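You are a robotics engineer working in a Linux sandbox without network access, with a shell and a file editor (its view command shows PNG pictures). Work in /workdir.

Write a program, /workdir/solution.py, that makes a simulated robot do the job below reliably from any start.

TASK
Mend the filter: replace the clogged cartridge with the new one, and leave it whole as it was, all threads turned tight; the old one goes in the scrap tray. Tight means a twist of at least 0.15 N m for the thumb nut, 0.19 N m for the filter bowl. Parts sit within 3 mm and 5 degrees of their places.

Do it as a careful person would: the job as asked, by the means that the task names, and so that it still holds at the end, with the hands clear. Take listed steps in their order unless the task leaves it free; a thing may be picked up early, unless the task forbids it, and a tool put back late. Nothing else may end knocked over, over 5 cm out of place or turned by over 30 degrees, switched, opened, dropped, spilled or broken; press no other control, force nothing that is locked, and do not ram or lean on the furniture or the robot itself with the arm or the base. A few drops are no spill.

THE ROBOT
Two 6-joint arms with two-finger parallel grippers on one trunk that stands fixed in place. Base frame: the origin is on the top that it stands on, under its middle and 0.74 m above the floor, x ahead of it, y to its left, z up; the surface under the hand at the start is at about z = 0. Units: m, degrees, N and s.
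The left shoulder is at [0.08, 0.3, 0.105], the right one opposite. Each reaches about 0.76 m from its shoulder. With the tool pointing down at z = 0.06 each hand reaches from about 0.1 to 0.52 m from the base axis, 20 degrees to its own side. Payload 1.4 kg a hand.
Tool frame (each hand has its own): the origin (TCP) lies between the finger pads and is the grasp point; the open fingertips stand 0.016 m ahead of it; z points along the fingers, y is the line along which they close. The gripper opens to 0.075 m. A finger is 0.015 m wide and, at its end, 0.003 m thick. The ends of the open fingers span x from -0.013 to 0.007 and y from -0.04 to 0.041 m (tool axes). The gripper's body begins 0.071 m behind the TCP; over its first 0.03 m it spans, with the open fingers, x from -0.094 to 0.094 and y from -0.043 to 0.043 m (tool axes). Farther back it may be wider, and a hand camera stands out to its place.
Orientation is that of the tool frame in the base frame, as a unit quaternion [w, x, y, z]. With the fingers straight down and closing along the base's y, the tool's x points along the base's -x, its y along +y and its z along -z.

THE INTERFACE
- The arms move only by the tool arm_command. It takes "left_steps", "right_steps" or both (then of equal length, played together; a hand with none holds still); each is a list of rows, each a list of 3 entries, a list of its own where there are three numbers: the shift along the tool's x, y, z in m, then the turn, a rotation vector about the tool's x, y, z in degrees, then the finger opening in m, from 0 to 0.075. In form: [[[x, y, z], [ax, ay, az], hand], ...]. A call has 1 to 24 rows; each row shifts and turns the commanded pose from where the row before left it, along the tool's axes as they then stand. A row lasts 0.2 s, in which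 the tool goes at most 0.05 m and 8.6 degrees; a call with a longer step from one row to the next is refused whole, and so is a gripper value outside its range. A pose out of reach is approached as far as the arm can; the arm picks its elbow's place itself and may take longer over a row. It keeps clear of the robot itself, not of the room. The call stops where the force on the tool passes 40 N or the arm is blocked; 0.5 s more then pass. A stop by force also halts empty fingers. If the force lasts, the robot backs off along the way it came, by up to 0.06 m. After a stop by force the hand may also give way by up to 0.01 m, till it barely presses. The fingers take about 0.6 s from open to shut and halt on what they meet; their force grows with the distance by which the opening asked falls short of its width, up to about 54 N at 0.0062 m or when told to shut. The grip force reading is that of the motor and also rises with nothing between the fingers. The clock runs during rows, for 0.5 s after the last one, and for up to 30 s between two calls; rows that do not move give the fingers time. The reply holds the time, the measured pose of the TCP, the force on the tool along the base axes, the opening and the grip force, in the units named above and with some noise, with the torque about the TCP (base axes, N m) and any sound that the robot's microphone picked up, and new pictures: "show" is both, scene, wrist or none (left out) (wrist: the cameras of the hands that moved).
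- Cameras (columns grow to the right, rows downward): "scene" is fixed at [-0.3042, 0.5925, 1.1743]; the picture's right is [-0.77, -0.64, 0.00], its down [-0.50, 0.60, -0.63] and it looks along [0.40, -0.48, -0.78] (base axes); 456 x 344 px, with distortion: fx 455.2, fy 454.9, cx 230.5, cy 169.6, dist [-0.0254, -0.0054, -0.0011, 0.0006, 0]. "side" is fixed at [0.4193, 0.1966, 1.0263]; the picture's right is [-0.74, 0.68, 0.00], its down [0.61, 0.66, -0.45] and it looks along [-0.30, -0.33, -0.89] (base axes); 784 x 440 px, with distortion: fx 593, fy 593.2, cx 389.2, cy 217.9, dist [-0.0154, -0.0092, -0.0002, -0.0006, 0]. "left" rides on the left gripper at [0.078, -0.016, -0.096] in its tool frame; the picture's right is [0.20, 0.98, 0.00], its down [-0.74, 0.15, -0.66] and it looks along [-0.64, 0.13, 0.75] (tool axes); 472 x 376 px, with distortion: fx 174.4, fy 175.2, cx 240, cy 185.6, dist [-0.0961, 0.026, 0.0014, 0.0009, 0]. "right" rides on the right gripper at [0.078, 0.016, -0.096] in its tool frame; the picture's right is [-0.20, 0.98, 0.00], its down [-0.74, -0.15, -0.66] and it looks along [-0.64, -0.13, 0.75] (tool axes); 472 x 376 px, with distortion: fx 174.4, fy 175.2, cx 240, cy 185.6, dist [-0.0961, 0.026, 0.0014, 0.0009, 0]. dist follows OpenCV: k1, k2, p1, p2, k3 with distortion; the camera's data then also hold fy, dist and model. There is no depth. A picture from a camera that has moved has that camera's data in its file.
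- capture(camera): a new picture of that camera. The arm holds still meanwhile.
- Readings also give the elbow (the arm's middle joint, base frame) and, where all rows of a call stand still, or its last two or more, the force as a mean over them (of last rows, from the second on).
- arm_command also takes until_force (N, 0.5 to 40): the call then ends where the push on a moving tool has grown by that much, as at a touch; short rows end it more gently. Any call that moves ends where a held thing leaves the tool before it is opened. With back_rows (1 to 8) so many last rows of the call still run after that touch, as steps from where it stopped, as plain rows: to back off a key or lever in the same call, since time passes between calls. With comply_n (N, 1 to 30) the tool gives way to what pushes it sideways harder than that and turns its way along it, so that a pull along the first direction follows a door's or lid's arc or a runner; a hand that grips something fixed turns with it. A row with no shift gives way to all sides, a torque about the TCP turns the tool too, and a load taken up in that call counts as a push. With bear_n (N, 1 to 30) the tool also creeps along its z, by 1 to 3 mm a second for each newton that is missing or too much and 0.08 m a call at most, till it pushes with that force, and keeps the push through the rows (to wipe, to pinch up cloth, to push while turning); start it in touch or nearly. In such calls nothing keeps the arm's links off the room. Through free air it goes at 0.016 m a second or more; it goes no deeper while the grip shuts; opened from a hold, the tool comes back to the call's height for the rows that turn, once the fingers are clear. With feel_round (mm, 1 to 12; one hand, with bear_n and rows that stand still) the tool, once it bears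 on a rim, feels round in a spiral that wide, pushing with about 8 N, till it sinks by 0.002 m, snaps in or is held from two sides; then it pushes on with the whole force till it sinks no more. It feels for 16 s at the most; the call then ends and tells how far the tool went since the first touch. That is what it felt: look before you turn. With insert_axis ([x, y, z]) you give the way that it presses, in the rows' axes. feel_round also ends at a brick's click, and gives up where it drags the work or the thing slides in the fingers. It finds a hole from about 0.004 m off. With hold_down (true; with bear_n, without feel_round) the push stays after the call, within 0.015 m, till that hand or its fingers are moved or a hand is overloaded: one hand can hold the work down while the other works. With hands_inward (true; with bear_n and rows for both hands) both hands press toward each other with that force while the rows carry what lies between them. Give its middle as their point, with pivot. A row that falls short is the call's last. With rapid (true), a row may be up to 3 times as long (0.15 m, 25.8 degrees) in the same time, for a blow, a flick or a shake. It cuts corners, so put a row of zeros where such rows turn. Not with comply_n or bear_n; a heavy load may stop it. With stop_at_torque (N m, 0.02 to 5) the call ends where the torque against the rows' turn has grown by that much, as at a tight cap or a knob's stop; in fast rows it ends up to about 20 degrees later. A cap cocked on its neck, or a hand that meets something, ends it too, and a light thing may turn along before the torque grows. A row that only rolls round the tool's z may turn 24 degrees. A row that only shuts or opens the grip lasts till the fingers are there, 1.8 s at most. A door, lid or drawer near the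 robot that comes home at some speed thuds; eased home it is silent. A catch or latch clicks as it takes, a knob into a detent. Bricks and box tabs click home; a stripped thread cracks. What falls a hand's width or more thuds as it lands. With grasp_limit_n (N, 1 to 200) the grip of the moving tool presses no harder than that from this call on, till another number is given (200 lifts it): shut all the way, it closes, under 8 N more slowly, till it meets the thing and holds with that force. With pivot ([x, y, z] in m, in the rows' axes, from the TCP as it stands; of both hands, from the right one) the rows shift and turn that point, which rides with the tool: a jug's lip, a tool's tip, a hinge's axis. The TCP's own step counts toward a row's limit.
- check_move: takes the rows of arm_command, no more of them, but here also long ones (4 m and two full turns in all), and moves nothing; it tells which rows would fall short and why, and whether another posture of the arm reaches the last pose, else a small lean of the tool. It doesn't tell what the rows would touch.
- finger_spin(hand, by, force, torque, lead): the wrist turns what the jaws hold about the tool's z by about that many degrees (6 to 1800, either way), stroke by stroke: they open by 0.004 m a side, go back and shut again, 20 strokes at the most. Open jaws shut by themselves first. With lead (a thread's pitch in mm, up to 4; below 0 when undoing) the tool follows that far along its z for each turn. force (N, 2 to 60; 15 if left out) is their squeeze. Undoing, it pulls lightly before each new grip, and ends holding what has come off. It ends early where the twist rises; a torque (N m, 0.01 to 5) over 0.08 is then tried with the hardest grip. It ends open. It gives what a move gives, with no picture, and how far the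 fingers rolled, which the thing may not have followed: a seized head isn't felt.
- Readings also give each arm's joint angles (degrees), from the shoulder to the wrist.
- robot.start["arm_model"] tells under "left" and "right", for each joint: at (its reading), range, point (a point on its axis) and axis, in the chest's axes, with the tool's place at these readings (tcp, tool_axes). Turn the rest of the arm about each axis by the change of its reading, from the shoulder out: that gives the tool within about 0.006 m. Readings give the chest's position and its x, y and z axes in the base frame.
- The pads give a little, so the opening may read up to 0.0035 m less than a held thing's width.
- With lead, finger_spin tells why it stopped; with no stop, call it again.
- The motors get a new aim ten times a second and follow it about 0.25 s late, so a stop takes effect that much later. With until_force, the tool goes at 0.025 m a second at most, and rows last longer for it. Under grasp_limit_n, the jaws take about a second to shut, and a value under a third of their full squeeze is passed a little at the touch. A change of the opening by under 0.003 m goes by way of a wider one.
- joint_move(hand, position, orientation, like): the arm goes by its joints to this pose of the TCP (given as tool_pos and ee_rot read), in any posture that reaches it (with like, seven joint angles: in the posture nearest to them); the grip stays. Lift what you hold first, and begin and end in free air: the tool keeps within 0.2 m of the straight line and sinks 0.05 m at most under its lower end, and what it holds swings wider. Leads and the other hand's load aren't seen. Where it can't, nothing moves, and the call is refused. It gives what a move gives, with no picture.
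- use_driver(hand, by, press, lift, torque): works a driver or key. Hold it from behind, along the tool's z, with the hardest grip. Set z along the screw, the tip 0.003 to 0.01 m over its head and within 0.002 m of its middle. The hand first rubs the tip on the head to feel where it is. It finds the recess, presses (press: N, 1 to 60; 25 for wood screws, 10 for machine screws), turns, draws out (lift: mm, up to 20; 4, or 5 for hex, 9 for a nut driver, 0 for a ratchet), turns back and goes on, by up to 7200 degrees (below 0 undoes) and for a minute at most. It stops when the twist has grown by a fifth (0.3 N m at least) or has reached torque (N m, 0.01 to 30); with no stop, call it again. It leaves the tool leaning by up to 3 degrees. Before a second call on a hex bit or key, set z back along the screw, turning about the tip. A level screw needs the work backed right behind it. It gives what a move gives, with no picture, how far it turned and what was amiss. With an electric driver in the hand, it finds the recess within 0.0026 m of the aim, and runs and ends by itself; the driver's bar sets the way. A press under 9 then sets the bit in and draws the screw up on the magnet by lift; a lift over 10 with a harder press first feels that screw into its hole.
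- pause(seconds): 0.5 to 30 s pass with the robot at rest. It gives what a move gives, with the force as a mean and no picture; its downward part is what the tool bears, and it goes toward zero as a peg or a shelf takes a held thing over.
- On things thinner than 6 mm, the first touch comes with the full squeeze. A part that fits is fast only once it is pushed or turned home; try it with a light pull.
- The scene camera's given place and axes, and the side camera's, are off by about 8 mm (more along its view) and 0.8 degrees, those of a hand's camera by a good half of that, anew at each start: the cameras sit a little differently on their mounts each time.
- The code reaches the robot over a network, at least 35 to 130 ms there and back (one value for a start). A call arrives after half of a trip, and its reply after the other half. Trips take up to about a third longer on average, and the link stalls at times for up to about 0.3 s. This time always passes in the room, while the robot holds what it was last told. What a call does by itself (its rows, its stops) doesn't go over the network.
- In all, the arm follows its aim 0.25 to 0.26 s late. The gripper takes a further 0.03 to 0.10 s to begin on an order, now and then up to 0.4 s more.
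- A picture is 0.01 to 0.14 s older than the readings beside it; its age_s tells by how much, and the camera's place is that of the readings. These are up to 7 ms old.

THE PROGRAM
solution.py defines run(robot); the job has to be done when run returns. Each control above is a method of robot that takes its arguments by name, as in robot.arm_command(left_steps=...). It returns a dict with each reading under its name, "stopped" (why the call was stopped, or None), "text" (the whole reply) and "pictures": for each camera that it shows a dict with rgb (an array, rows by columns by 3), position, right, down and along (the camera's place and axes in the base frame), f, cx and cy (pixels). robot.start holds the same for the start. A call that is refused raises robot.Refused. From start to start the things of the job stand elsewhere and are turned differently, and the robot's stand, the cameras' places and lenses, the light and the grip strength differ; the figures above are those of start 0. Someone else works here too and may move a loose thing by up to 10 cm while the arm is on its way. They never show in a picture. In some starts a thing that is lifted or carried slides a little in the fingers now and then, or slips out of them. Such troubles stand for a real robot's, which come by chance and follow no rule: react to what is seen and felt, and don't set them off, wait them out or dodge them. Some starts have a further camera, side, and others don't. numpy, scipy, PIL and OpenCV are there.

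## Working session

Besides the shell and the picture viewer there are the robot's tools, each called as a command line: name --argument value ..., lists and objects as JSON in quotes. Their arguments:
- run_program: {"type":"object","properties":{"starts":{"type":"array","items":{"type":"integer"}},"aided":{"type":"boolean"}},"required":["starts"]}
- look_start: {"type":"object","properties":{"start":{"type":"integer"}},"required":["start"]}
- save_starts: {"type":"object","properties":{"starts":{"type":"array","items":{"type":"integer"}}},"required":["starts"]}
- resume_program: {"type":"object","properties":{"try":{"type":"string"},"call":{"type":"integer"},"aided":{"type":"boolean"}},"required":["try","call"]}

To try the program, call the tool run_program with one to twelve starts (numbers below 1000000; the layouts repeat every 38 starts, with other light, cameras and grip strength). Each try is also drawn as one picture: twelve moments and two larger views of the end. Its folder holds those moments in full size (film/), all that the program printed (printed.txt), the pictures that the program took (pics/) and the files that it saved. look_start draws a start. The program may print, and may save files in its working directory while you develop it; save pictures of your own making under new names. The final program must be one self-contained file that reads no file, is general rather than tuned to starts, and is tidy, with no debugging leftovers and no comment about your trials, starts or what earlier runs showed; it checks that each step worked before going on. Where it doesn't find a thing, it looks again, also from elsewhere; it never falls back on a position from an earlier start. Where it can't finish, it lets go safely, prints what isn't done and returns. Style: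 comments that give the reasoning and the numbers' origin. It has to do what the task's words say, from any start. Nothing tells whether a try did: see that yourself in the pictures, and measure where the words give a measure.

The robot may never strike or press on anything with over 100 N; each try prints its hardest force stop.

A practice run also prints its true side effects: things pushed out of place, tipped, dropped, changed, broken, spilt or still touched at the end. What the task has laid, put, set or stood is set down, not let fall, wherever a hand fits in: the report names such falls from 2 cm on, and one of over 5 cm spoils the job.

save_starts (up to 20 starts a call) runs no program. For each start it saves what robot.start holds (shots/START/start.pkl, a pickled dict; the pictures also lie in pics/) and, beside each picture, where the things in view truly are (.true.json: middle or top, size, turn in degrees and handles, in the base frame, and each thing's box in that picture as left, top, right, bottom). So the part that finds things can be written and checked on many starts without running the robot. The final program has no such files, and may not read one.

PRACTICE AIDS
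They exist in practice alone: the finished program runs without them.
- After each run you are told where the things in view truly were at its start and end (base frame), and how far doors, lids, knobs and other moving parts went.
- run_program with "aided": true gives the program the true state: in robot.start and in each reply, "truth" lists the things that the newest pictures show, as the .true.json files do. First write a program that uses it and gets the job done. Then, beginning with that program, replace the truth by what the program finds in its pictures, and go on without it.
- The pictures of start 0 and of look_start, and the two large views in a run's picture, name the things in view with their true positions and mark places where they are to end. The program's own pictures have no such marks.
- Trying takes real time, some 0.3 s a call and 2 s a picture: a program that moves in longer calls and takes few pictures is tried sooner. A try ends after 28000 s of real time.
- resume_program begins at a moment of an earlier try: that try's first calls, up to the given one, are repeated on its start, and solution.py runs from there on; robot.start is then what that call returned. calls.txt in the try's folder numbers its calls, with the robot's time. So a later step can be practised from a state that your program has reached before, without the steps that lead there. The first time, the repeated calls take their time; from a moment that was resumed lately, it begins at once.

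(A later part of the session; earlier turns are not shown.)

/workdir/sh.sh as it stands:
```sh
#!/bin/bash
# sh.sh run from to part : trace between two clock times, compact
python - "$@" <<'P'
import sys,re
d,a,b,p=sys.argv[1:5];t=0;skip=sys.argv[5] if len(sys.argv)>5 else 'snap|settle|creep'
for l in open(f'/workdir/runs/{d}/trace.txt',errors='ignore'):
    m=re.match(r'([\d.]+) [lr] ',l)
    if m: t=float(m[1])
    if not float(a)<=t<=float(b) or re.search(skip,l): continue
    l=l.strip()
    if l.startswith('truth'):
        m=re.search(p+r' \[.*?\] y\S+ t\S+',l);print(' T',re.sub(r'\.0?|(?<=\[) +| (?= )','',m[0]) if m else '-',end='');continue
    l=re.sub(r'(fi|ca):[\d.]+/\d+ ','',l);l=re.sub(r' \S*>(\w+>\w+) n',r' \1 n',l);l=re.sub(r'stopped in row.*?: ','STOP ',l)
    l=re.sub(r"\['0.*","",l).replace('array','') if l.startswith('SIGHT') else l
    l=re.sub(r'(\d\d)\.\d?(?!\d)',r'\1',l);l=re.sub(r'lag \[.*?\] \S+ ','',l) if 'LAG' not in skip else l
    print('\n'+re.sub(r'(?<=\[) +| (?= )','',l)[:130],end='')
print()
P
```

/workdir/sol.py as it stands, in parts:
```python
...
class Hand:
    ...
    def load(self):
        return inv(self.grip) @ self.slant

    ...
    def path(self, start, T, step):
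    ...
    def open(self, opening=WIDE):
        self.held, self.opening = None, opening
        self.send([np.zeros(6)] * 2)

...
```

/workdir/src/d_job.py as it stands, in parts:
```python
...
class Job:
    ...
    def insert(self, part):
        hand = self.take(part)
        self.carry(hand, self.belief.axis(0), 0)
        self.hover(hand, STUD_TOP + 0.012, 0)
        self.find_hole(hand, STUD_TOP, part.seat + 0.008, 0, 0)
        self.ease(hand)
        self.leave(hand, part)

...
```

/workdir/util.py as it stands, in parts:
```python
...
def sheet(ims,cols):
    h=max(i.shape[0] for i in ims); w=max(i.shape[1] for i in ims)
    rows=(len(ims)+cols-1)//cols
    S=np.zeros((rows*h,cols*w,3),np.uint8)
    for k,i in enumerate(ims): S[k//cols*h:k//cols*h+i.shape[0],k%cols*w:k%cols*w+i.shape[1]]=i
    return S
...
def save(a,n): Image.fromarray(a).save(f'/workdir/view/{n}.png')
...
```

resume_program --try "030_start53" --call 105 --aided true

```text
start 53: the program ran to its end; ended at 161 s after 13 calls; force stops 0; side effects: vf bowl is still touched; picture: runs/032_start53/film.png
truly, at the start (base frame, m): cartridge middle [0.269, -0.13, 0.022], turned -21.0 degrees; thumb nut middle [0.27, 0.0, 0.103], turned -90.0 degrees; filter bowl middle [0.27, 0.0, 0.084], turned -90.0 degrees; clogged cartridge middle [0.27, 0.0, 0.074], turned -90.0 degrees; scrap top [0.22, 0.228, 0.004], turned -60.0 degrees; scrap tray middle [0.22, 0.228, 0.018], turned -60.0 degrees; leaflet middle [0.543, -0.008, 0.133], turned -100.0 degrees; dust mask middle [0.65, 0.5, 0.032], turned -70.0 degrees
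truly, at the end (base frame, m): cartridge middle [0.269, -0.13, 0.022], turned -21.0 degrees; thumb nut middle [0.27, 0.0, 0.103], turned -89.0 degrees; filter bowl middle [0.271, -0.001, 0.104], turned 81.0 degrees; clogged cartridge middle [0.27, 0.0, 0.074], turned -90.0 degrees; scrap top [0.22, 0.228, 0.004], turned -60.0 degrees; scrap tray middle [0.22, 0.228, 0.018], turned -60.0 degrees; leaflet middle [0.543, -0.008, 0.133], turned -100.0 degrees
grip [-1.  0. 47.] sp-100 tz-0.08 [-2.  4. -1.] 0.09 81.0 0
pull [-1.  0. 49.] sp-100 tz0.01 [-1.  1. -1.] 0.092 81.0 0
pull [-0. -1. 54.] sp-100 tz0.02 [-1.  2. -2.] 0.096 81.0 0
pull [-1. -0. 57.] sp-100 tz0.03 [-1.  1. -2.] 0.1 81.0 0
pull [-0. -1. 61.] sp-100 tz-0.01 [-0.  0. -1.] 0.104 81.0 0
cpu 0 clock 161 looks 0
```

```bash
cd /workdir && ./sh.sh 030_start39 310 333 old 'snap|settle|creep' | tail -12; grep -a creep runs/030_start39/trace.txt | sed -n '/scrap/p' | head -11 | tail -5 | cut -c1-150; ./sh.sh 030_start51 286 337 nut 'snap|settle|creep|open|hover' | tail -22
```

```text
WAY left [0.2 190 4. ] sp30 lean 10 True
CHOSE scrap clogged cartridge left room [37 -6.9]
LOOK 15 fixed p [0. 0.2 139] held [5.2 0.4 37 -10 ] T old [0 0 140] y-90 t0
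313 l travel>go n4 p [-50 80 137] sp-0 F [2 -3 2] tz 0.01 op 29 12
315 l travel>go n9 p [2.1 189 138] sp30 F [1 -2 0] tz 0.01 op 29 12
316 l travel>go n1 p [2.2 189 138 ] sp30 F [0 -1 0] tz 0.02 op 29 12
LOOK 16 fixed p [1.8 188 138] held [5.3 0.3 37 -10] T old [3 188 139] y-30 t0
317 l travel>go n1 p [-1.4 176 137 ] sp30 F [-2 1 -3] tz 0.00 op 29 12
320 l set_down>go n8 p [1.4 175 27] sp30 F [1 1 2] tz -0.02 op 29 12
LOOK 17 fixed p [1.7 176 27] held [5.2 0.3 37 -10 ] T old [2 175 28] y-34 t0
322 l touch>go n4 p [0.2 175 8.5] sp31 F [1 0 1] tz -0.03 op 29 12
>>> Another go: the clogged cartridge met nothing.
327.6 l scrap>set_down>touch>creep n1 p [  0.6 176.3  -0.1] sp30 lag [0.1 0.4 6.1] -0.1 F [-1  0  8] tz -0.07 op 29.2 11  
328.3 l scrap>set_down>touch>creep n1 p [  1.  176.2  -2.4] sp30 lag [0.4 0.3 6.3] -0.0 F [-1  0  9] tz 0.02 op 28.8 10  
329.0 l scrap>set_down>touch>creep n1 p [  1.7 175.7  -5.8] sp30 lag [ 1.  -0.2  5.4] 0.2 F [ 0  0 11] tz -0.07 op 28.8 10  
329.8 l scrap>set_down>touch>creep n1 p [  1.7 175.4  -7.8] sp30 lag [ 1.  -0.5  5.9] 0.1 F [0 1 8] tz -0.03 op 28.8 11  
330.5 l scrap>set_down>touch>creep n1 p [  2.3 175.5  -9.9] sp30 lag [ 1.4 -0.3  6.3] -0.1 F [-2  1  8] tz -0.05 op 28.8 10  
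303 l travel>go n13 p [-11 108 138] sp89 F [-2 -1 -2] tz -0.04 op 75 0
LOOK 13 fixed p [-11 109 136] T nut [-14 110 0] y-109 t0
SIGHT thumb nut (([-13, 110, -0.1]), 'up') 
307 l close_in>go n6 p [-10 109 14] sp89 F [0 -1 3] tz 0.01 op 75 0
LOOK 14 fixed p [-11 111 13] T nut [-14 110 0] y-109 t0
SIGHT thumb nut (([-13, 110, -0.7]), 'up') ['1.00', '1.00', '0.41', '0.41', '0.52', '0.41']
310 l close_in>go n2 p [-11 110 -5.5] sp89 F [-1 3 2] tz 0.02 op 55 0
LOOK 15 NOFIX p [-12 109 -6.5] T nut [-14 110 0] y-109 t0
SIGHT thumb nut (([-15, 109 , -1.6]), 'up') 
318 l close_in>go n1 p [-12 109 -6.6] sp90 F [1 7 14] tz 0.07 op 55 0
323 l close_in>shut n2 p [-3. 98 -9.9] sp90 F [3 8 24] tz 0.02 op 25 50
324 l close_in>go n4 p [-11 101 3.2] sp91 F [2 1 3] tz -0.00 op 25 49
>>> Another go: the left arm was held back.
327 l rise>go n10 p [-23 104 131] sp91 F [-4 5 -5] tz -0.04 op 25 50
WAY left [70 149 0. ] sp-60 lean 1 True
CHOSE recover>put_away>park thumb nut left room [31 28]
LOOK 16 fixed p [-23 105 125] held [1.4 0.7 27 -1.3] T nut [-24 103 129] y-115 t4
329 l rise>go n1 p [-32 107 132] sp91 F [4 -2 1] tz 0.05 op 25 50
330 l travel>go n3 p [-82 155 137] sp90 F [2 -2 2] tz -0.00 op 25 50
334 l travel>go n17 p [-44 202 136] sp-43 F [1 -1 2] tz -0.02 op 25 50
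336 l travel>go n5 p [67 172 128] sp-49 F [-6 2 -3] tz 0.05 op 25 50
>>> Another go: the left arm was held back.
```

```bash
cd /workdir && python - <<'E'
import pickle,cv2,numpy as np,sys
sys.path.insert(0,'.');import util
def f(d,t):
    L=pickle.load(open(f'runs/{d}/looks.pkl','rb'))[0];k=min(range(len(L)),key=lambda k:abs(L[k]['clock']-t));print(d,k,L[k]['stack'],[(t['name'],t['centre'],t['tilt']) for t in L[k]['truth'] if t['name'] in('cartridge','thumb nut')]);return cv2.imread(f'runs/{d}/look{k:03d}.png')[:300,:,::-1]
util.save(util.sheet([f('030_start39',325),f('030_start39',497),f('030_start39',505),f('030_start42',294),f('030_start42',340),f('030_start51',300)],3),'ov')
E
```

```text
030_start39 17 scrap>set_down [('cartridge', [0.337, 0.106, 0.022], 0), ('thumb nut', [0.261, 0.429, 0.007], 0)]
030_start39 42 recover [('cartridge', [0.161, 0.145, 0.027], 35), ('thumb nut', [0.261, 0.429, 0.007], 0)]
030_start39 43 recover>approach>hover [('cartridge', [0.161, 0.145, 0.027], 35), ('thumb nut', [0.261, 0.429, 0.007], 0)]
030_start42 11 recover [('cartridge', [0.3, -0.207, 0.022], 0), ('thumb nut', [0.232, 0.2, 0.018], 90)]
030_start42 16 recover>search [('cartridge', [0.3, -0.207, 0.022], 0), ('thumb nut', [0.232, 0.2, 0.018], 90)]
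030_start51 12 recover>approach>hover [('cartridge', [0.244, -0.188, 0.022], 0), ('thumb nut', [0.256, 0.11, 0.007], 0)]
```

View /workdir/view/ov.png

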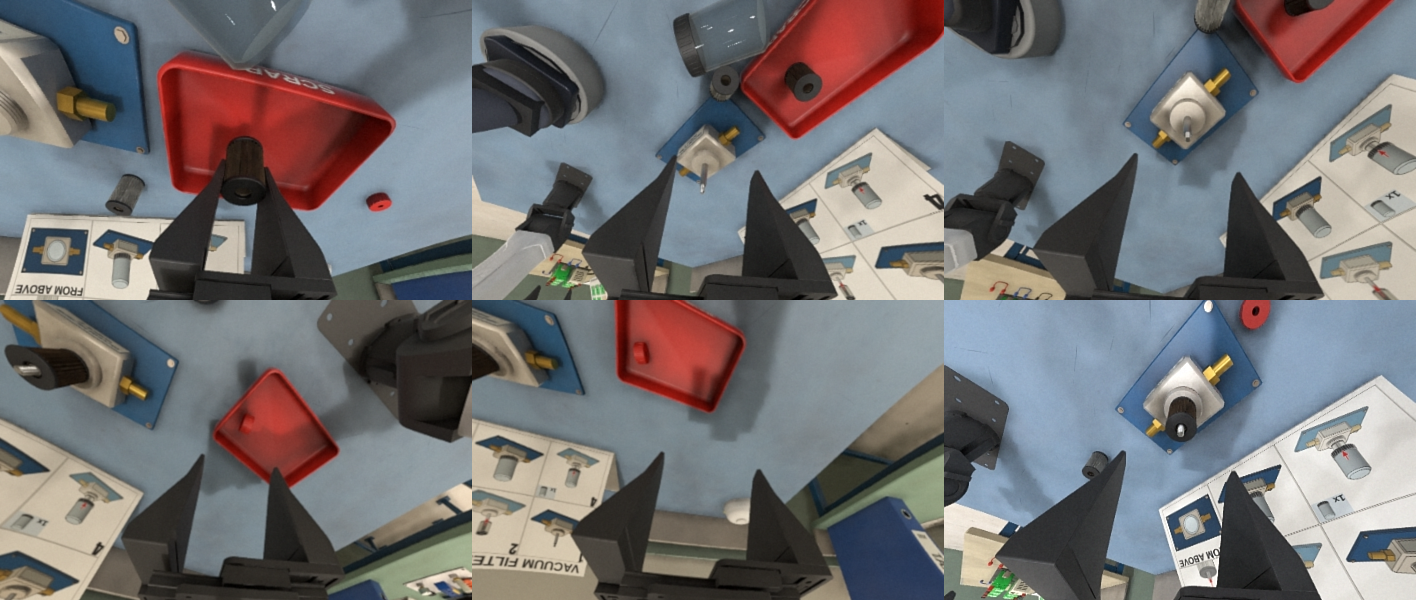

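```bash
cd /workdir && wc -l src/*.py && cat src/a_geometry.py src/c_arm.py
```

```text
  154 src/a_geometry.py
  265 src/b_vision.py
  364 src/c_arm.py
  551 src/d_job.py
 1334 total
from collections import namedtuple
from contextlib import suppress
from itertools import product

import cv2
import numpy as np
from numpy.linalg import inv, norm
from scipy.spatial.transform import Rotation


class Unfinished(Exception):
    """The job cannot go on."""


class Mishap(Exception):
    """A step went wrong in a way that a fresh look and another go can mend."""


def rotation(vector):
    return Rotation.from_rotvec(vector).as_matrix()


def turn_of(matrix):
    return Rotation.from_matrix(matrix).as_rotvec()


def about_y(degrees):
    return rotation([0, np.radians(degrees), 0])


def about_z(degrees):
    return rotation([0, 0, np.radians(degrees)])


def pose(turn=np.eye(3), place=(0, 0, 0)):
    T = np.eye(4)
    T[:3, :3], T[:3, 3] = turn, place
    return T


def shift(x, y, z):
    return pose(place=(x, y, z))


def twist(six):
    return pose(rotation(six[3:]), six[:3])


def untwist(T):
    return np.r_[T[:3, 3], turn_of(T[:3, :3])]


def apply(T, points):
    return points @ T[:3, :3].T + T[:3, 3]


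def bearing(vector):
    return np.degrees(np.arctan2(vector[1], vector[0]))


def spread(*sigmas):
    return np.diag(np.square(np.hstack(sigmas)))


def ring(radius, z, count=40):
    angles = np.arange(count) * 2 * np.pi / count
    return np.c_[radius * np.cos(angles), radius * np.sin(angles), np.full(count, z)]


def cylinder(radius, bottom, top, count=40):
    return np.r_[ring(radius, bottom, count), ring(radius, top, count)]


def box(xs, ys, zs):
    return np.array([[x, y, z] for x in xs for y in ys for z in zs])


DOWN = np.diag([-1.0, 1.0, -1.0])
WIDE = 0.075
TIP, PAD = 0.016, 0.010
FREE = TIP - PAD + 0.015
PLATE, PLATE_TOP = (0.085, 0.0548), 0.00725
NECK_TOP, SHOULDER, STUD_TOP = 0.052, 0.095, 0.106
TRAY_FLOOR, TRAY_RIM = 0.004, 0.035
SAFE = 0.14


def filter_model():
    arc = np.radians(np.linspace(0, 90, 4))
    corner = 0.0054 * np.array([[np.cos(a) * np.cos(b), np.cos(a) * np.sin(b), np.sin(a)] for a in arc for b in arc])
    block = np.concatenate([(corner + [0.0324, 0.0287, 0.012]) * signs for signs in box((-1, 1), (-1, 1), (-1, 1))])
    model = [(cylinder(0.0275, 0.042, 0.126), None), (block + [0, 0, 0.0246], "warm")]
    for sign in (-1, 1):
        for radius, near, far, count in ((0.009, 0.0378, 0.0483, 6), (0.00624, 0.0483, 0.068, 20)):
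            model.append((cylinder(radius, sign * near, sign * far, count)[:, [2, 0, 1]] + [0, 0, 0.0253], "warm"))
    for screw in box((-0.0781, 0.0781), (-0.048, 0.048), [0]):
        model.append((cylinder(0.0039, PLATE_TOP, 0.0089, 16) + screw, "warm"))
    return model + [(box((-PLATE[0], PLATE[0]), (-PLATE[1], PLATE[1]), (0, PLATE_TOP)), "blue")]


FILTER = filter_model()

FINGER = np.array([[-58.8, 2.9, -43], [-5.55, -0.5, 16], [6.9, 3.06, 16], [7.15, 7.4, -9.7], [7.3, 23.2, -48]]) / 1000


def gripper_solids(opening):
    tip = box((-0.006, 0.0075), (0, 0.003), [0.019])
    middle = box((-0.029, 0.0075), (0, 0.0076), [-0.0097])
    root = box((-0.063, 0.0075), (0, 0.028), (-0.048, -0.068))
    fingers = [(piece + [0, opening / 2, 0]) * [1, sign, 1]
               for sign in (-1, 1) for piece in (np.r_[tip, middle], np.r_[middle, root])]
    return fingers + [box((-0.06, 0.009), (-0.068, 0.068), (-0.064, -0.09)),
                      box((-0.08, 0.02), (-0.06, 0.06), (-0.08, -0.13))]


def gripper_hull(opening):
    outer = opening / 2
    return np.r_[box([0], (-outer - 0.003, outer + 0.003), [TIP]),
                 box((-0.03, 0.007), (-outer - 0.008, outer + 0.008), [-0.01]),
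                 box((-0.06, 0.007), (-outer - 0.025, outer + 0.025), [-0.048]),
                 box(np.linspace(-0.094, 0.094, 7), (-0.043, 0, 0.043), [-0.071]),
                 box((-0.094, 0.11), (-0.043, 0, 0.043), [-0.11]), cylinder(0.05, -0.16, -0.21, 6)]


def held_at(height, lean=0):
    return pose(about_y(-lean) @ DOWN, (0, 0, height)) @ shift(0, 0, -PAD)


def upright(T):
    return T[2, 2] > 0.5


Thread = namedtuple("Thread", "pitch twist")


class Part:
    def __init__(self, name, radius, height, width, hold, squeeze, seat, entry, thread=None, colour="grey", band=None):
        self.name, self.radius, self.height, self.width = name, radius, height, width
        self.hold, self.squeeze, self.seat, self.entry, self.thread = hold, squeeze, seat, entry, thread
        self.colour, self.band, self.clear = colour, band or height, band is not None
        self.opening = min(WIDE, width + 0.03)
        self.solid = cylinder(radius, 0, height, 20)
        if self.clear:
            self.model = [(cylinder(width / 2 - 0.001, band, height), None), (cylinder(radius, 0, band), "dark")]
            self.core = ring(0.92 * radius, 0, 16)
        else:
            self.model = [(cylinder(radius, 0, height), "red" if colour == "red" else "dull")]
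            self.core = cylinder(0.7 * radius, -0.4 * height, 0.4 * height, 8)
        self.pose, self.level = None, seat

    def middle(self, T=None):
        return apply(self.pose if T is None else T, np.array([0, 0, self.height / 2]))


class Chain:
    MOVING = [0, 1, 3, 4, 5, 6]

    def __init__(self, start, side):
        model, chest = start["arm_model"][side], np.array(start["chest position"])
        self.home_angles, self.limits, axes = (np.array(model[key])[self.MOVING] for key in ("at", "range", "axis"))
        self.axes = axes / norm(axes, axis=1, keepdims=True)
        self.points = np.array(model["point"])[self.MOVING] + chest
        self.home = pose(Rotation.from_matrix(np.array(model["tool_axes"]).T).as_matrix(), model["tcp"] + chest)
        self.base = self.points[0, :2]

    def forward(self, angles):
        T, axes, points = np.eye(4), [], []
        turns = rotation(self.axes * np.radians(angles - self.home_angles)[:, None])
        for turn, axis, point in zip(turns, self.axes, self.points):
            axes.append(T[:3, :3] @ axis)
            points.append(apply(T, point))
            T = T @ pose(turn, point - turn @ point)
        T = T @ self.home
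        return T, np.c_[np.cross(axes, T[:3, 3] - points), axes].T

    def inverse(self, T, angles=None):
        if angles is None:
            azimuth, _, _, _, spin = self.split(T)
            angles = np.array([azimuth * np.sign(self.axes[0, 2]), 0, 100, 80, 90, spin * np.sign(self.axes[5, 2])])
        scale = np.array([1, 1, 1, 0.2, 0.2, 0.2])
        for _ in range(25):
            now, jacobian = self.forward(angles)
            miss = scale * np.r_[T[:3, 3] - now[:3, 3], turn_of(T[:3, :3] @ now[:3, :3].T)]
            if norm(miss) < 3e-4:
                return angles, np.min([angles - self.limits[:, 0], self.limits[:, 1] - angles])
            jacobian *= scale[:, None]
            step = np.degrees(jacobian.T @ np.linalg.solve(jacobian @ jacobian.T + 1e-5 * np.eye(6), miss))
            angles = angles + step * min(1, 25 / abs(step).max())
        return angles, -np.inf

    def split(self, T):
        out = T[:2, 3] - self.base
        turn = about_z(-bearing(out)) @ T[:3, :3] @ DOWN
        hinge = np.cross([0, 0, 1], turn[:, 2])
        tilt = hinge * np.arccos(np.clip(turn[2, 2], -1, 1)) / max(norm(hinge), 1e-9)
        return bearing(out), norm(out), T[2, 3], tilt, np.degrees(turn_of(rotation(-tilt) @ turn)[2])

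    def join(self, azimuth, radius, z, tilt, spin):
        place = about_z(azimuth) @ [radius, 0, z] + [*self.base, 0]
        return pose(about_z(azimuth) @ rotation(tilt) @ about_z(spin) @ DOWN, place)


class Belief:
    OFFSETS = np.radians([0.35, 0.3, 0.55, 2.8, 1.2, 2.2])
    LOCAL = np.r_[[0.0012] * 3, np.radians([0.35] * 3)]

    def __init__(self):
        self.state = np.zeros(27)
        self.cov = spread(0.04, 0.04, 0.15, *[self.OFFSETS, self.LOCAL] * 2)

    def filter_pose(self, state=None):
        x, y, yaw = (self.state if state is None else state)[:3]
        return pose(rotation([0, 0, yaw]), (x, y, 0))

    def axis(self, z):
        return np.r_[self.state[:2], z]


class Hand:
    GIVE = np.array([0, 0.13, 0, 0.88, 1.3, 0])
    WEIGHT = np.array([0, 0, -10.0])

    def __init__(self, robot, side, belief):
        self.robot, self.side, self.belief = robot, side, belief
        self.sign = 1 if side == "left" else -1
        first = 3 if side == "left" else 15
        self.offsets, self.local = slice(first, first + 6), slice(first + 6, first + 12)
        self.chain = Chain(robot.start, side)
        self.home_slope = self.chain.forward(self.chain.home_angles)[1][:3]
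        foot = self.chain.points[0]
        self.stand = pose(about_y(-0.97), foot - about_y(-0.97) @ foot)
        self.take(robot.start)
        self.aim, self.fixed_at, self.fixes = self.reading, self.angles, 0
        self.camera = self.mat = self.held = None
        self.camera_quality = -1
        self.opening, self.squeeze = WIDE, None
        self.grip, self.slant, self.taken = held_at(FREE), np.eye(4), None

    def take(self, reply):
        w, x, y, z = reply[self.side + "_ee_rot"]
        self.reading = pose(Rotation.from_quat([x, y, z, w]).as_matrix(), reply[self.side + "_tool_pos"])
        self.angles = np.array(reply[self.side + "_joint angles"])[Chain.MOVING]
        self.gap = reply[self.side + "_opening"]
        self.torque = np.dot(reply[self.side + "_ft_torque"], -self.reading[:3, 2])
        self.reply = reply

    def nearness(self, angles):
        return np.exp(-0.5 * (norm(angles - self.fixed_at) / 25) ** 2)

    def error(self, angles, state):
        T, jacobian = self.chain.forward(angles)
        load = jacobian.T @ np.r_[self.WEIGHT, np.cross(-0.1 * T[:3, 2], self.WEIGHT)]
        bent = self.chain.forward(angles + np.degrees(state[self.offsets]) + self.GIVE * load)[0]
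        bent[:3, 3] -= self.home_slope @ state[self.offsets]
        return inv(T) @ self.stand @ bent @ shift(0.0017, 0, 0) @ twist(state[self.local] * self.nearness(angles))

    def tool(self, state=None):
        return self.reading @ self.error(self.angles, self.belief.state if state is None else state)

    def point(self):
        return (self.tool() @ inv(self.grip))[:3, 3]

    def load(self):
        return inv(self.grip) @ self.slant

    def plan(self, T):
        aim, angles = T, None
        for _ in range(2):
            angles, _ = self.chain.inverse(aim, angles)
            aim = T @ inv(self.error(angles, self.belief.state))
        return aim, self.chain.inverse(aim, angles)[1]

    def reaches(self, T, margin=1.5):
        return self.plan(T)[1] > margin

    def stretch(self, point):
        return 100 * np.maximum(norm(point[..., :2] - self.chain.base, axis=-1) - 0.33, 0)

    def at(self, point, grip, spin=0, lean=0):
        return pose(about_z(bearing(point[:2] - self.chain.base)) @ about_y(-lean) @ about_z(spin), point) @ grip

    def least_lean(self, point, grip, spin=0):
        for lean in range(0, 60, 2):
            if self.reaches(self.at(point, grip, spin, lean)):
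                return lean
        raise Mishap(f"the {self.side} arm cannot reach {np.round(point, 2)}")

    def over(self, point, spin=0):
        return self.at(point, self.grip, spin, self.least_lean(point, self.grip, spin))

    def steps(self, rows):
        return [[row[:3].tolist(), np.degrees(row[3:]).tolist(), self.opening] for row in rows]

    def send(self, rows, **options):
        if self.squeeze:
            options["grasp_limit_n"] = self.squeeze
        stopped = None
        while rows and not stopped:
            try:
                self.take(self.robot.arm_command(**{self.side + "_steps": self.steps(rows[:24])}, **options))
                rows, stopped = rows[24:], self.reply["stopped"]
            except self.robot.Refused as refusal:
                stopped = str(refusal)
        behind = norm((self.reading - self.aim)[:3, 3]) > 0.025
        if stopped or (behind and norm(self.reply[self.side + "_contact_force"]) < 15):
            self.aim = self.reading
        if self.held and (self.gap < self.held.width - 0.005 or "left the tool" in (stopped or "")):
            part, self.held = self.held, None
            raise Mishap(f"the {part.name} left the fingers")
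        if stopped and "torque grew" not in stopped:
            raise Mishap(stopped)
        if behind and not stopped:
            raise Mishap(f"the {self.side} arm was held back")
        return stopped

    def rows_through(self, aims):
        return [untwist(inv(a) @ b) for a, b in zip([self.aim] + aims, aims)]

    def follow(self, aims, **options):
        rows, self.aim = self.rows_through(aims), aims[-1]
        return self.send(rows, **options)

    def feasible(self, aim):
        azimuth = bearing(aim[:2, 3] - self.chain.base)
        for lean in range(0, 30):
            leaning = pose(about_z(azimuth) @ about_y(-lean) @ about_z(-azimuth) @ aim[:3, :3], aim[:3, 3])
            if self.chain.inverse(leaning)[1] > 0.5:
                return leaning
        return aim

    def path(self, start, T, step):
        goal = self.plan(T)[0]
        first, last = self.chain.split(start), self.chain.split(goal)
        whole = untwist(inv(start) @ goal)
        count = int(max(norm(whole[:3]) / step, np.degrees(norm(whole[3:])) / 8)) + 1
        while count < 100:
            aims = [self.feasible(self.chain.join(*[a + (b - a) * k / count for a, b in zip(first, last)]))
                    for k in range(1, count + 1)]
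            rows = np.array([untwist(inv(a) @ b) for a, b in zip([start] + aims, aims)])
            excess = max(norm(rows[:, :3], axis=1).max() / 0.045, np.degrees(norm(rows[:, 3:], axis=1).max()) / 8.5)
            if excess < 1:
                return aims
            count = int(count * excess) + 1
        raise Mishap(f"the {self.side} arm has no smooth way")

    def go(self, T, step=0.025, **options):
        self.follow(self.path(self.aim, T, step), **options)

    def has_way(self, point, spin):
        aims = [self.aim]
        try:
            for T in self.route(point, spin) + [self.at(point, self.grip, spin)]:
                aims += self.path(aims[-1], T, 0.04)
        except Mishap:
            return False
        rows = self.rows_through([aims[int(k)] for k in np.linspace(1, len(aims) - 1, 24)])
        return "fall short" not in self.robot.check_move(**{self.side + "_steps": self.steps(rows)})["text"]

    def settle(self, tolerance=0.001, tries=6):
        for _ in range(tries):
            miss = untwist(inv(self.reading) @ self.aim)
            if norm(miss[:3]) < tolerance and np.degrees(norm(miss[3:])) < 1.5:
                break
            self.send([np.clip(miss * np.r_[1, 1, 1, 0.4, 0.4, 0.4], -0.02, 0.02)])

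    def creep(self, T, step=0.0025):
        first, goal = self.aim, self.plan(T)[0]
        whole = untwist(inv(first) @ goal)
        count = int(norm(whole[:3]) / step) + 1
        for k in range(1, count + 1):
            astray = np.clip((self.reading - self.aim)[:2, 3], -0.002, 0.002)
            self.aim = shift(*0.8 * astray, 0) @ self.aim
            self.follow([first @ twist(whole * k / count)])
            if self.reading[2, 3] - self.aim[2, 3] > 0.0075:
                return True
        return False

    def roll(self, point, to, rate, lean=0, rise=0.0, **options):
        spin = self.chain.split(self.aim @ inv(self.reading) @ self.tool())[4]
        count = max(int(np.ceil(abs(to - spin) / rate)), 1)
        while True:
            shares = np.linspace(0, 1, count + 1)
            wanted = [self.at(point + [0, 0, rise * t], self.grip, spin + (to - spin) * t, lean) for t in shares]
            places = np.array([self.plan(T)[0][:3, 3] for T in wanted])
            if abs(to - spin) < 8.5 * count or norm(np.diff(places, axis=0), axis=1).max() < 0.0019:
                break
            count += 2
        return self.follow([pose(self.aim[:3, :3] @ about_z((spin - to) * t), place)
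                            for t, place in zip(shares, places)], **options)

    def spin(self):
        return self.chain.split(self.tool())[4]

    def open(self, opening=WIDE):
        self.held, self.opening = None, opening
        self.send([np.zeros(6)] * 2)

    def free(self):
        self.grip = pose(self.grip[:3, :3], (0, 0, FREE)) @ shift(0, 0, -PAD)

    def shut(self, part):
        self.opening, self.squeeze = 0.0, part.squeeze
        self.send([np.zeros(6)] * 2)
        if abs(self.gap - part.width) > 0.004:
            raise Mishap(f"the fingers missed the {part.name}")
        self.held, self.slant = part, np.eye(4)
        self.taken = self.load()

    def station(self, azimuth, radius=0.17, z=0.22, lean=15, spin=0):
        return self.chain.join(self.sign * azimuth, radius, z, np.radians([0, -lean, 0]), spin)

    def rise(self):
        here = self.point()
        if here[2] < SAFE - 0.01:
            self.go(self.over(np.r_[here[:2], SAFE], np.clip(self.spin(), -100, 100)), 0.015)

    def route(self, place, spin):
        here, base, stops = self.point(), self.chain.base, []
        if abs(bearing(here[:2] - base) - bearing(place[:2] - base)) > 15:
            for end, end_spin in ((here, np.clip(self.spin(), -100, 100)), (place, spin)):
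                out = end[:2] - base
                stops.append((base + out * np.clip(norm(out), 0.16, 0.2) / norm(out), end_spin))
        return [self.over(np.r_[xy, SAFE], spin) for xy, spin in stops + [(place[:2], spin)]]

    def travel(self, place, spin=0):
        self.rise()
        for T in self.route(place, spin):
            self.go(T)

    def retire(self, azimuth=15):
        self.open()
        self.free()
        self.rise()
        self.go(self.station(self.sign * bearing(self.point()[:2] - self.chain.base), 0.2, 0.2))
        self.go(self.station(azimuth))

    def snap(self):
        self.send([np.zeros(6)], show="wrist")
        view = View(self.reply["pictures"][self.side], self.mat)
        self.mat = view.mat
        if self.camera_quality < 0.7 and not self.held:
            mount = inv(self.reading) @ view.pose
            fit = view.best_fit(view.finger_tracer(self.gap), lambda x: inv(mount @ twist(x)),
                                spread(0.003, 0.003, 0.006, [0.006] * 3), (10, 8, 5, 3, 2, 2), 25, 0.7)
            if fit.quality > self.camera_quality:
                self.camera, self.camera_quality = mount @ twist(fit.x), fit.quality
        view.hide(inv(self.camera), gripper_solids(self.gap))
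        view.pose = self.tool() @ self.camera
        return view

    def fix(self, view, tries=6):
        belief = self.belief
        state, cov = belief.state.copy(), belief.cov.copy()
        near, old_at = self.nearness(self.angles), self.fixed_at
        state[self.local] *= near
        cov[self.local] *= near
        cov[:, self.local] *= near
        cov[self.local, self.local] += (1.2 - near ** 2) * spread(Belief.LOCAL)
        self.fixed_at = self.angles
        expected = inv(belief.filter_pose(state)) @ self.tool(state)

        def deviation(state):
            return untwist(inv(expected) @ inv(belief.filter_pose(state)) @ self.tool(state))

        slope = np.array([deviation(state + 1e-5 * unit) for unit in np.eye(len(state))]).T / 1e-5
        prior = slope @ cov @ slope.T
        random, fits = np.random.default_rng(self.fixes), []
        for attempt in range(tries):
            start = random.multivariate_normal(np.zeros(6), prior) * (attempt > 0) * 0.8
            fits.append(view.fit(view.tracer(FILTER), lambda x: inv(expected @ twist(x) @ self.camera), prior,
                                 (8, 5, 3, 2, 2) if attempt or not self.fixes else (4, 3, 2, 2), start))
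            if fits[-1].quality > 0.7 or fits[-1].count < 60:
                break
        fit = max(fits, key=lambda fit: fit.quality)
        if fit.quality < 0.58 or fit.count < 60 or fit.x @ inv(prior) @ fit.x > 40:
            self.fixed_at = old_at
            return False
        gain = cov @ slope.T @ inv(prior)
        for _ in range(3):
            state += gain @ (fit.x - deviation(state))
        belief.state, belief.cov = state, cov - gain @ (prior - inv(inv(prior) + fit.information)) @ gain.T
        self.fixes += 1
        view.pose = self.tool() @ self.camera
        return True

    def find_filter(self, view, guess):
        belief = self.belief
        before = belief.state, belief.cov
        belief.state, belief.cov = np.r_[guess[1:], belief.state[3:]], belief.cov + Belief().cov
        if not self.fix(view, 30):
            belief.state, belief.cov = before
        return belief.state is not before[0]

    def feel_held(self, view):
        down = self.tool()[:3, :3].T @ [0, 0, -1]

        def fit(start, prior):
            found = view.fit(view.tracer(self.held.model), lambda x: inv(self.camera) @ twist(x) @ start, prior,
                             (5, 3, 2, 2))
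            return found.quality, twist(found.x) @ start

        quality, load = fit(self.taken, spread(0.0003, 0.0005, 0.002, 0.008, 0.015, 1e-4))
        if quality < 0.7:
            loose = spread(0.003, 0.0005, 0.003, 0.008, 0.08, 1e-4)
            better, slid = max((fit(shift(*down * [way, 0, way]) @ self.taken, loose)
                                for way in (0, 0.005, 0.01, 0.015, 0.02)), key=lambda found: found[0])
            if better > max(quality + 0.2, 0.6):
                quality, load, self.taken = better, slid, slid
        if quality > 0.4:
            self.grip = self.slant @ inv(load)

    def lies_at(self, z):
        held = self.tool() @ inv(self.grip)
        ray = held[:3, 3] - (self.tool() @ self.camera)[:3, 3]
        self.grip = inv(shift(*ray * (z - held[2, 3]) / ray[2]) @ held) @ self.tool()
        self.taken = self.load()
```

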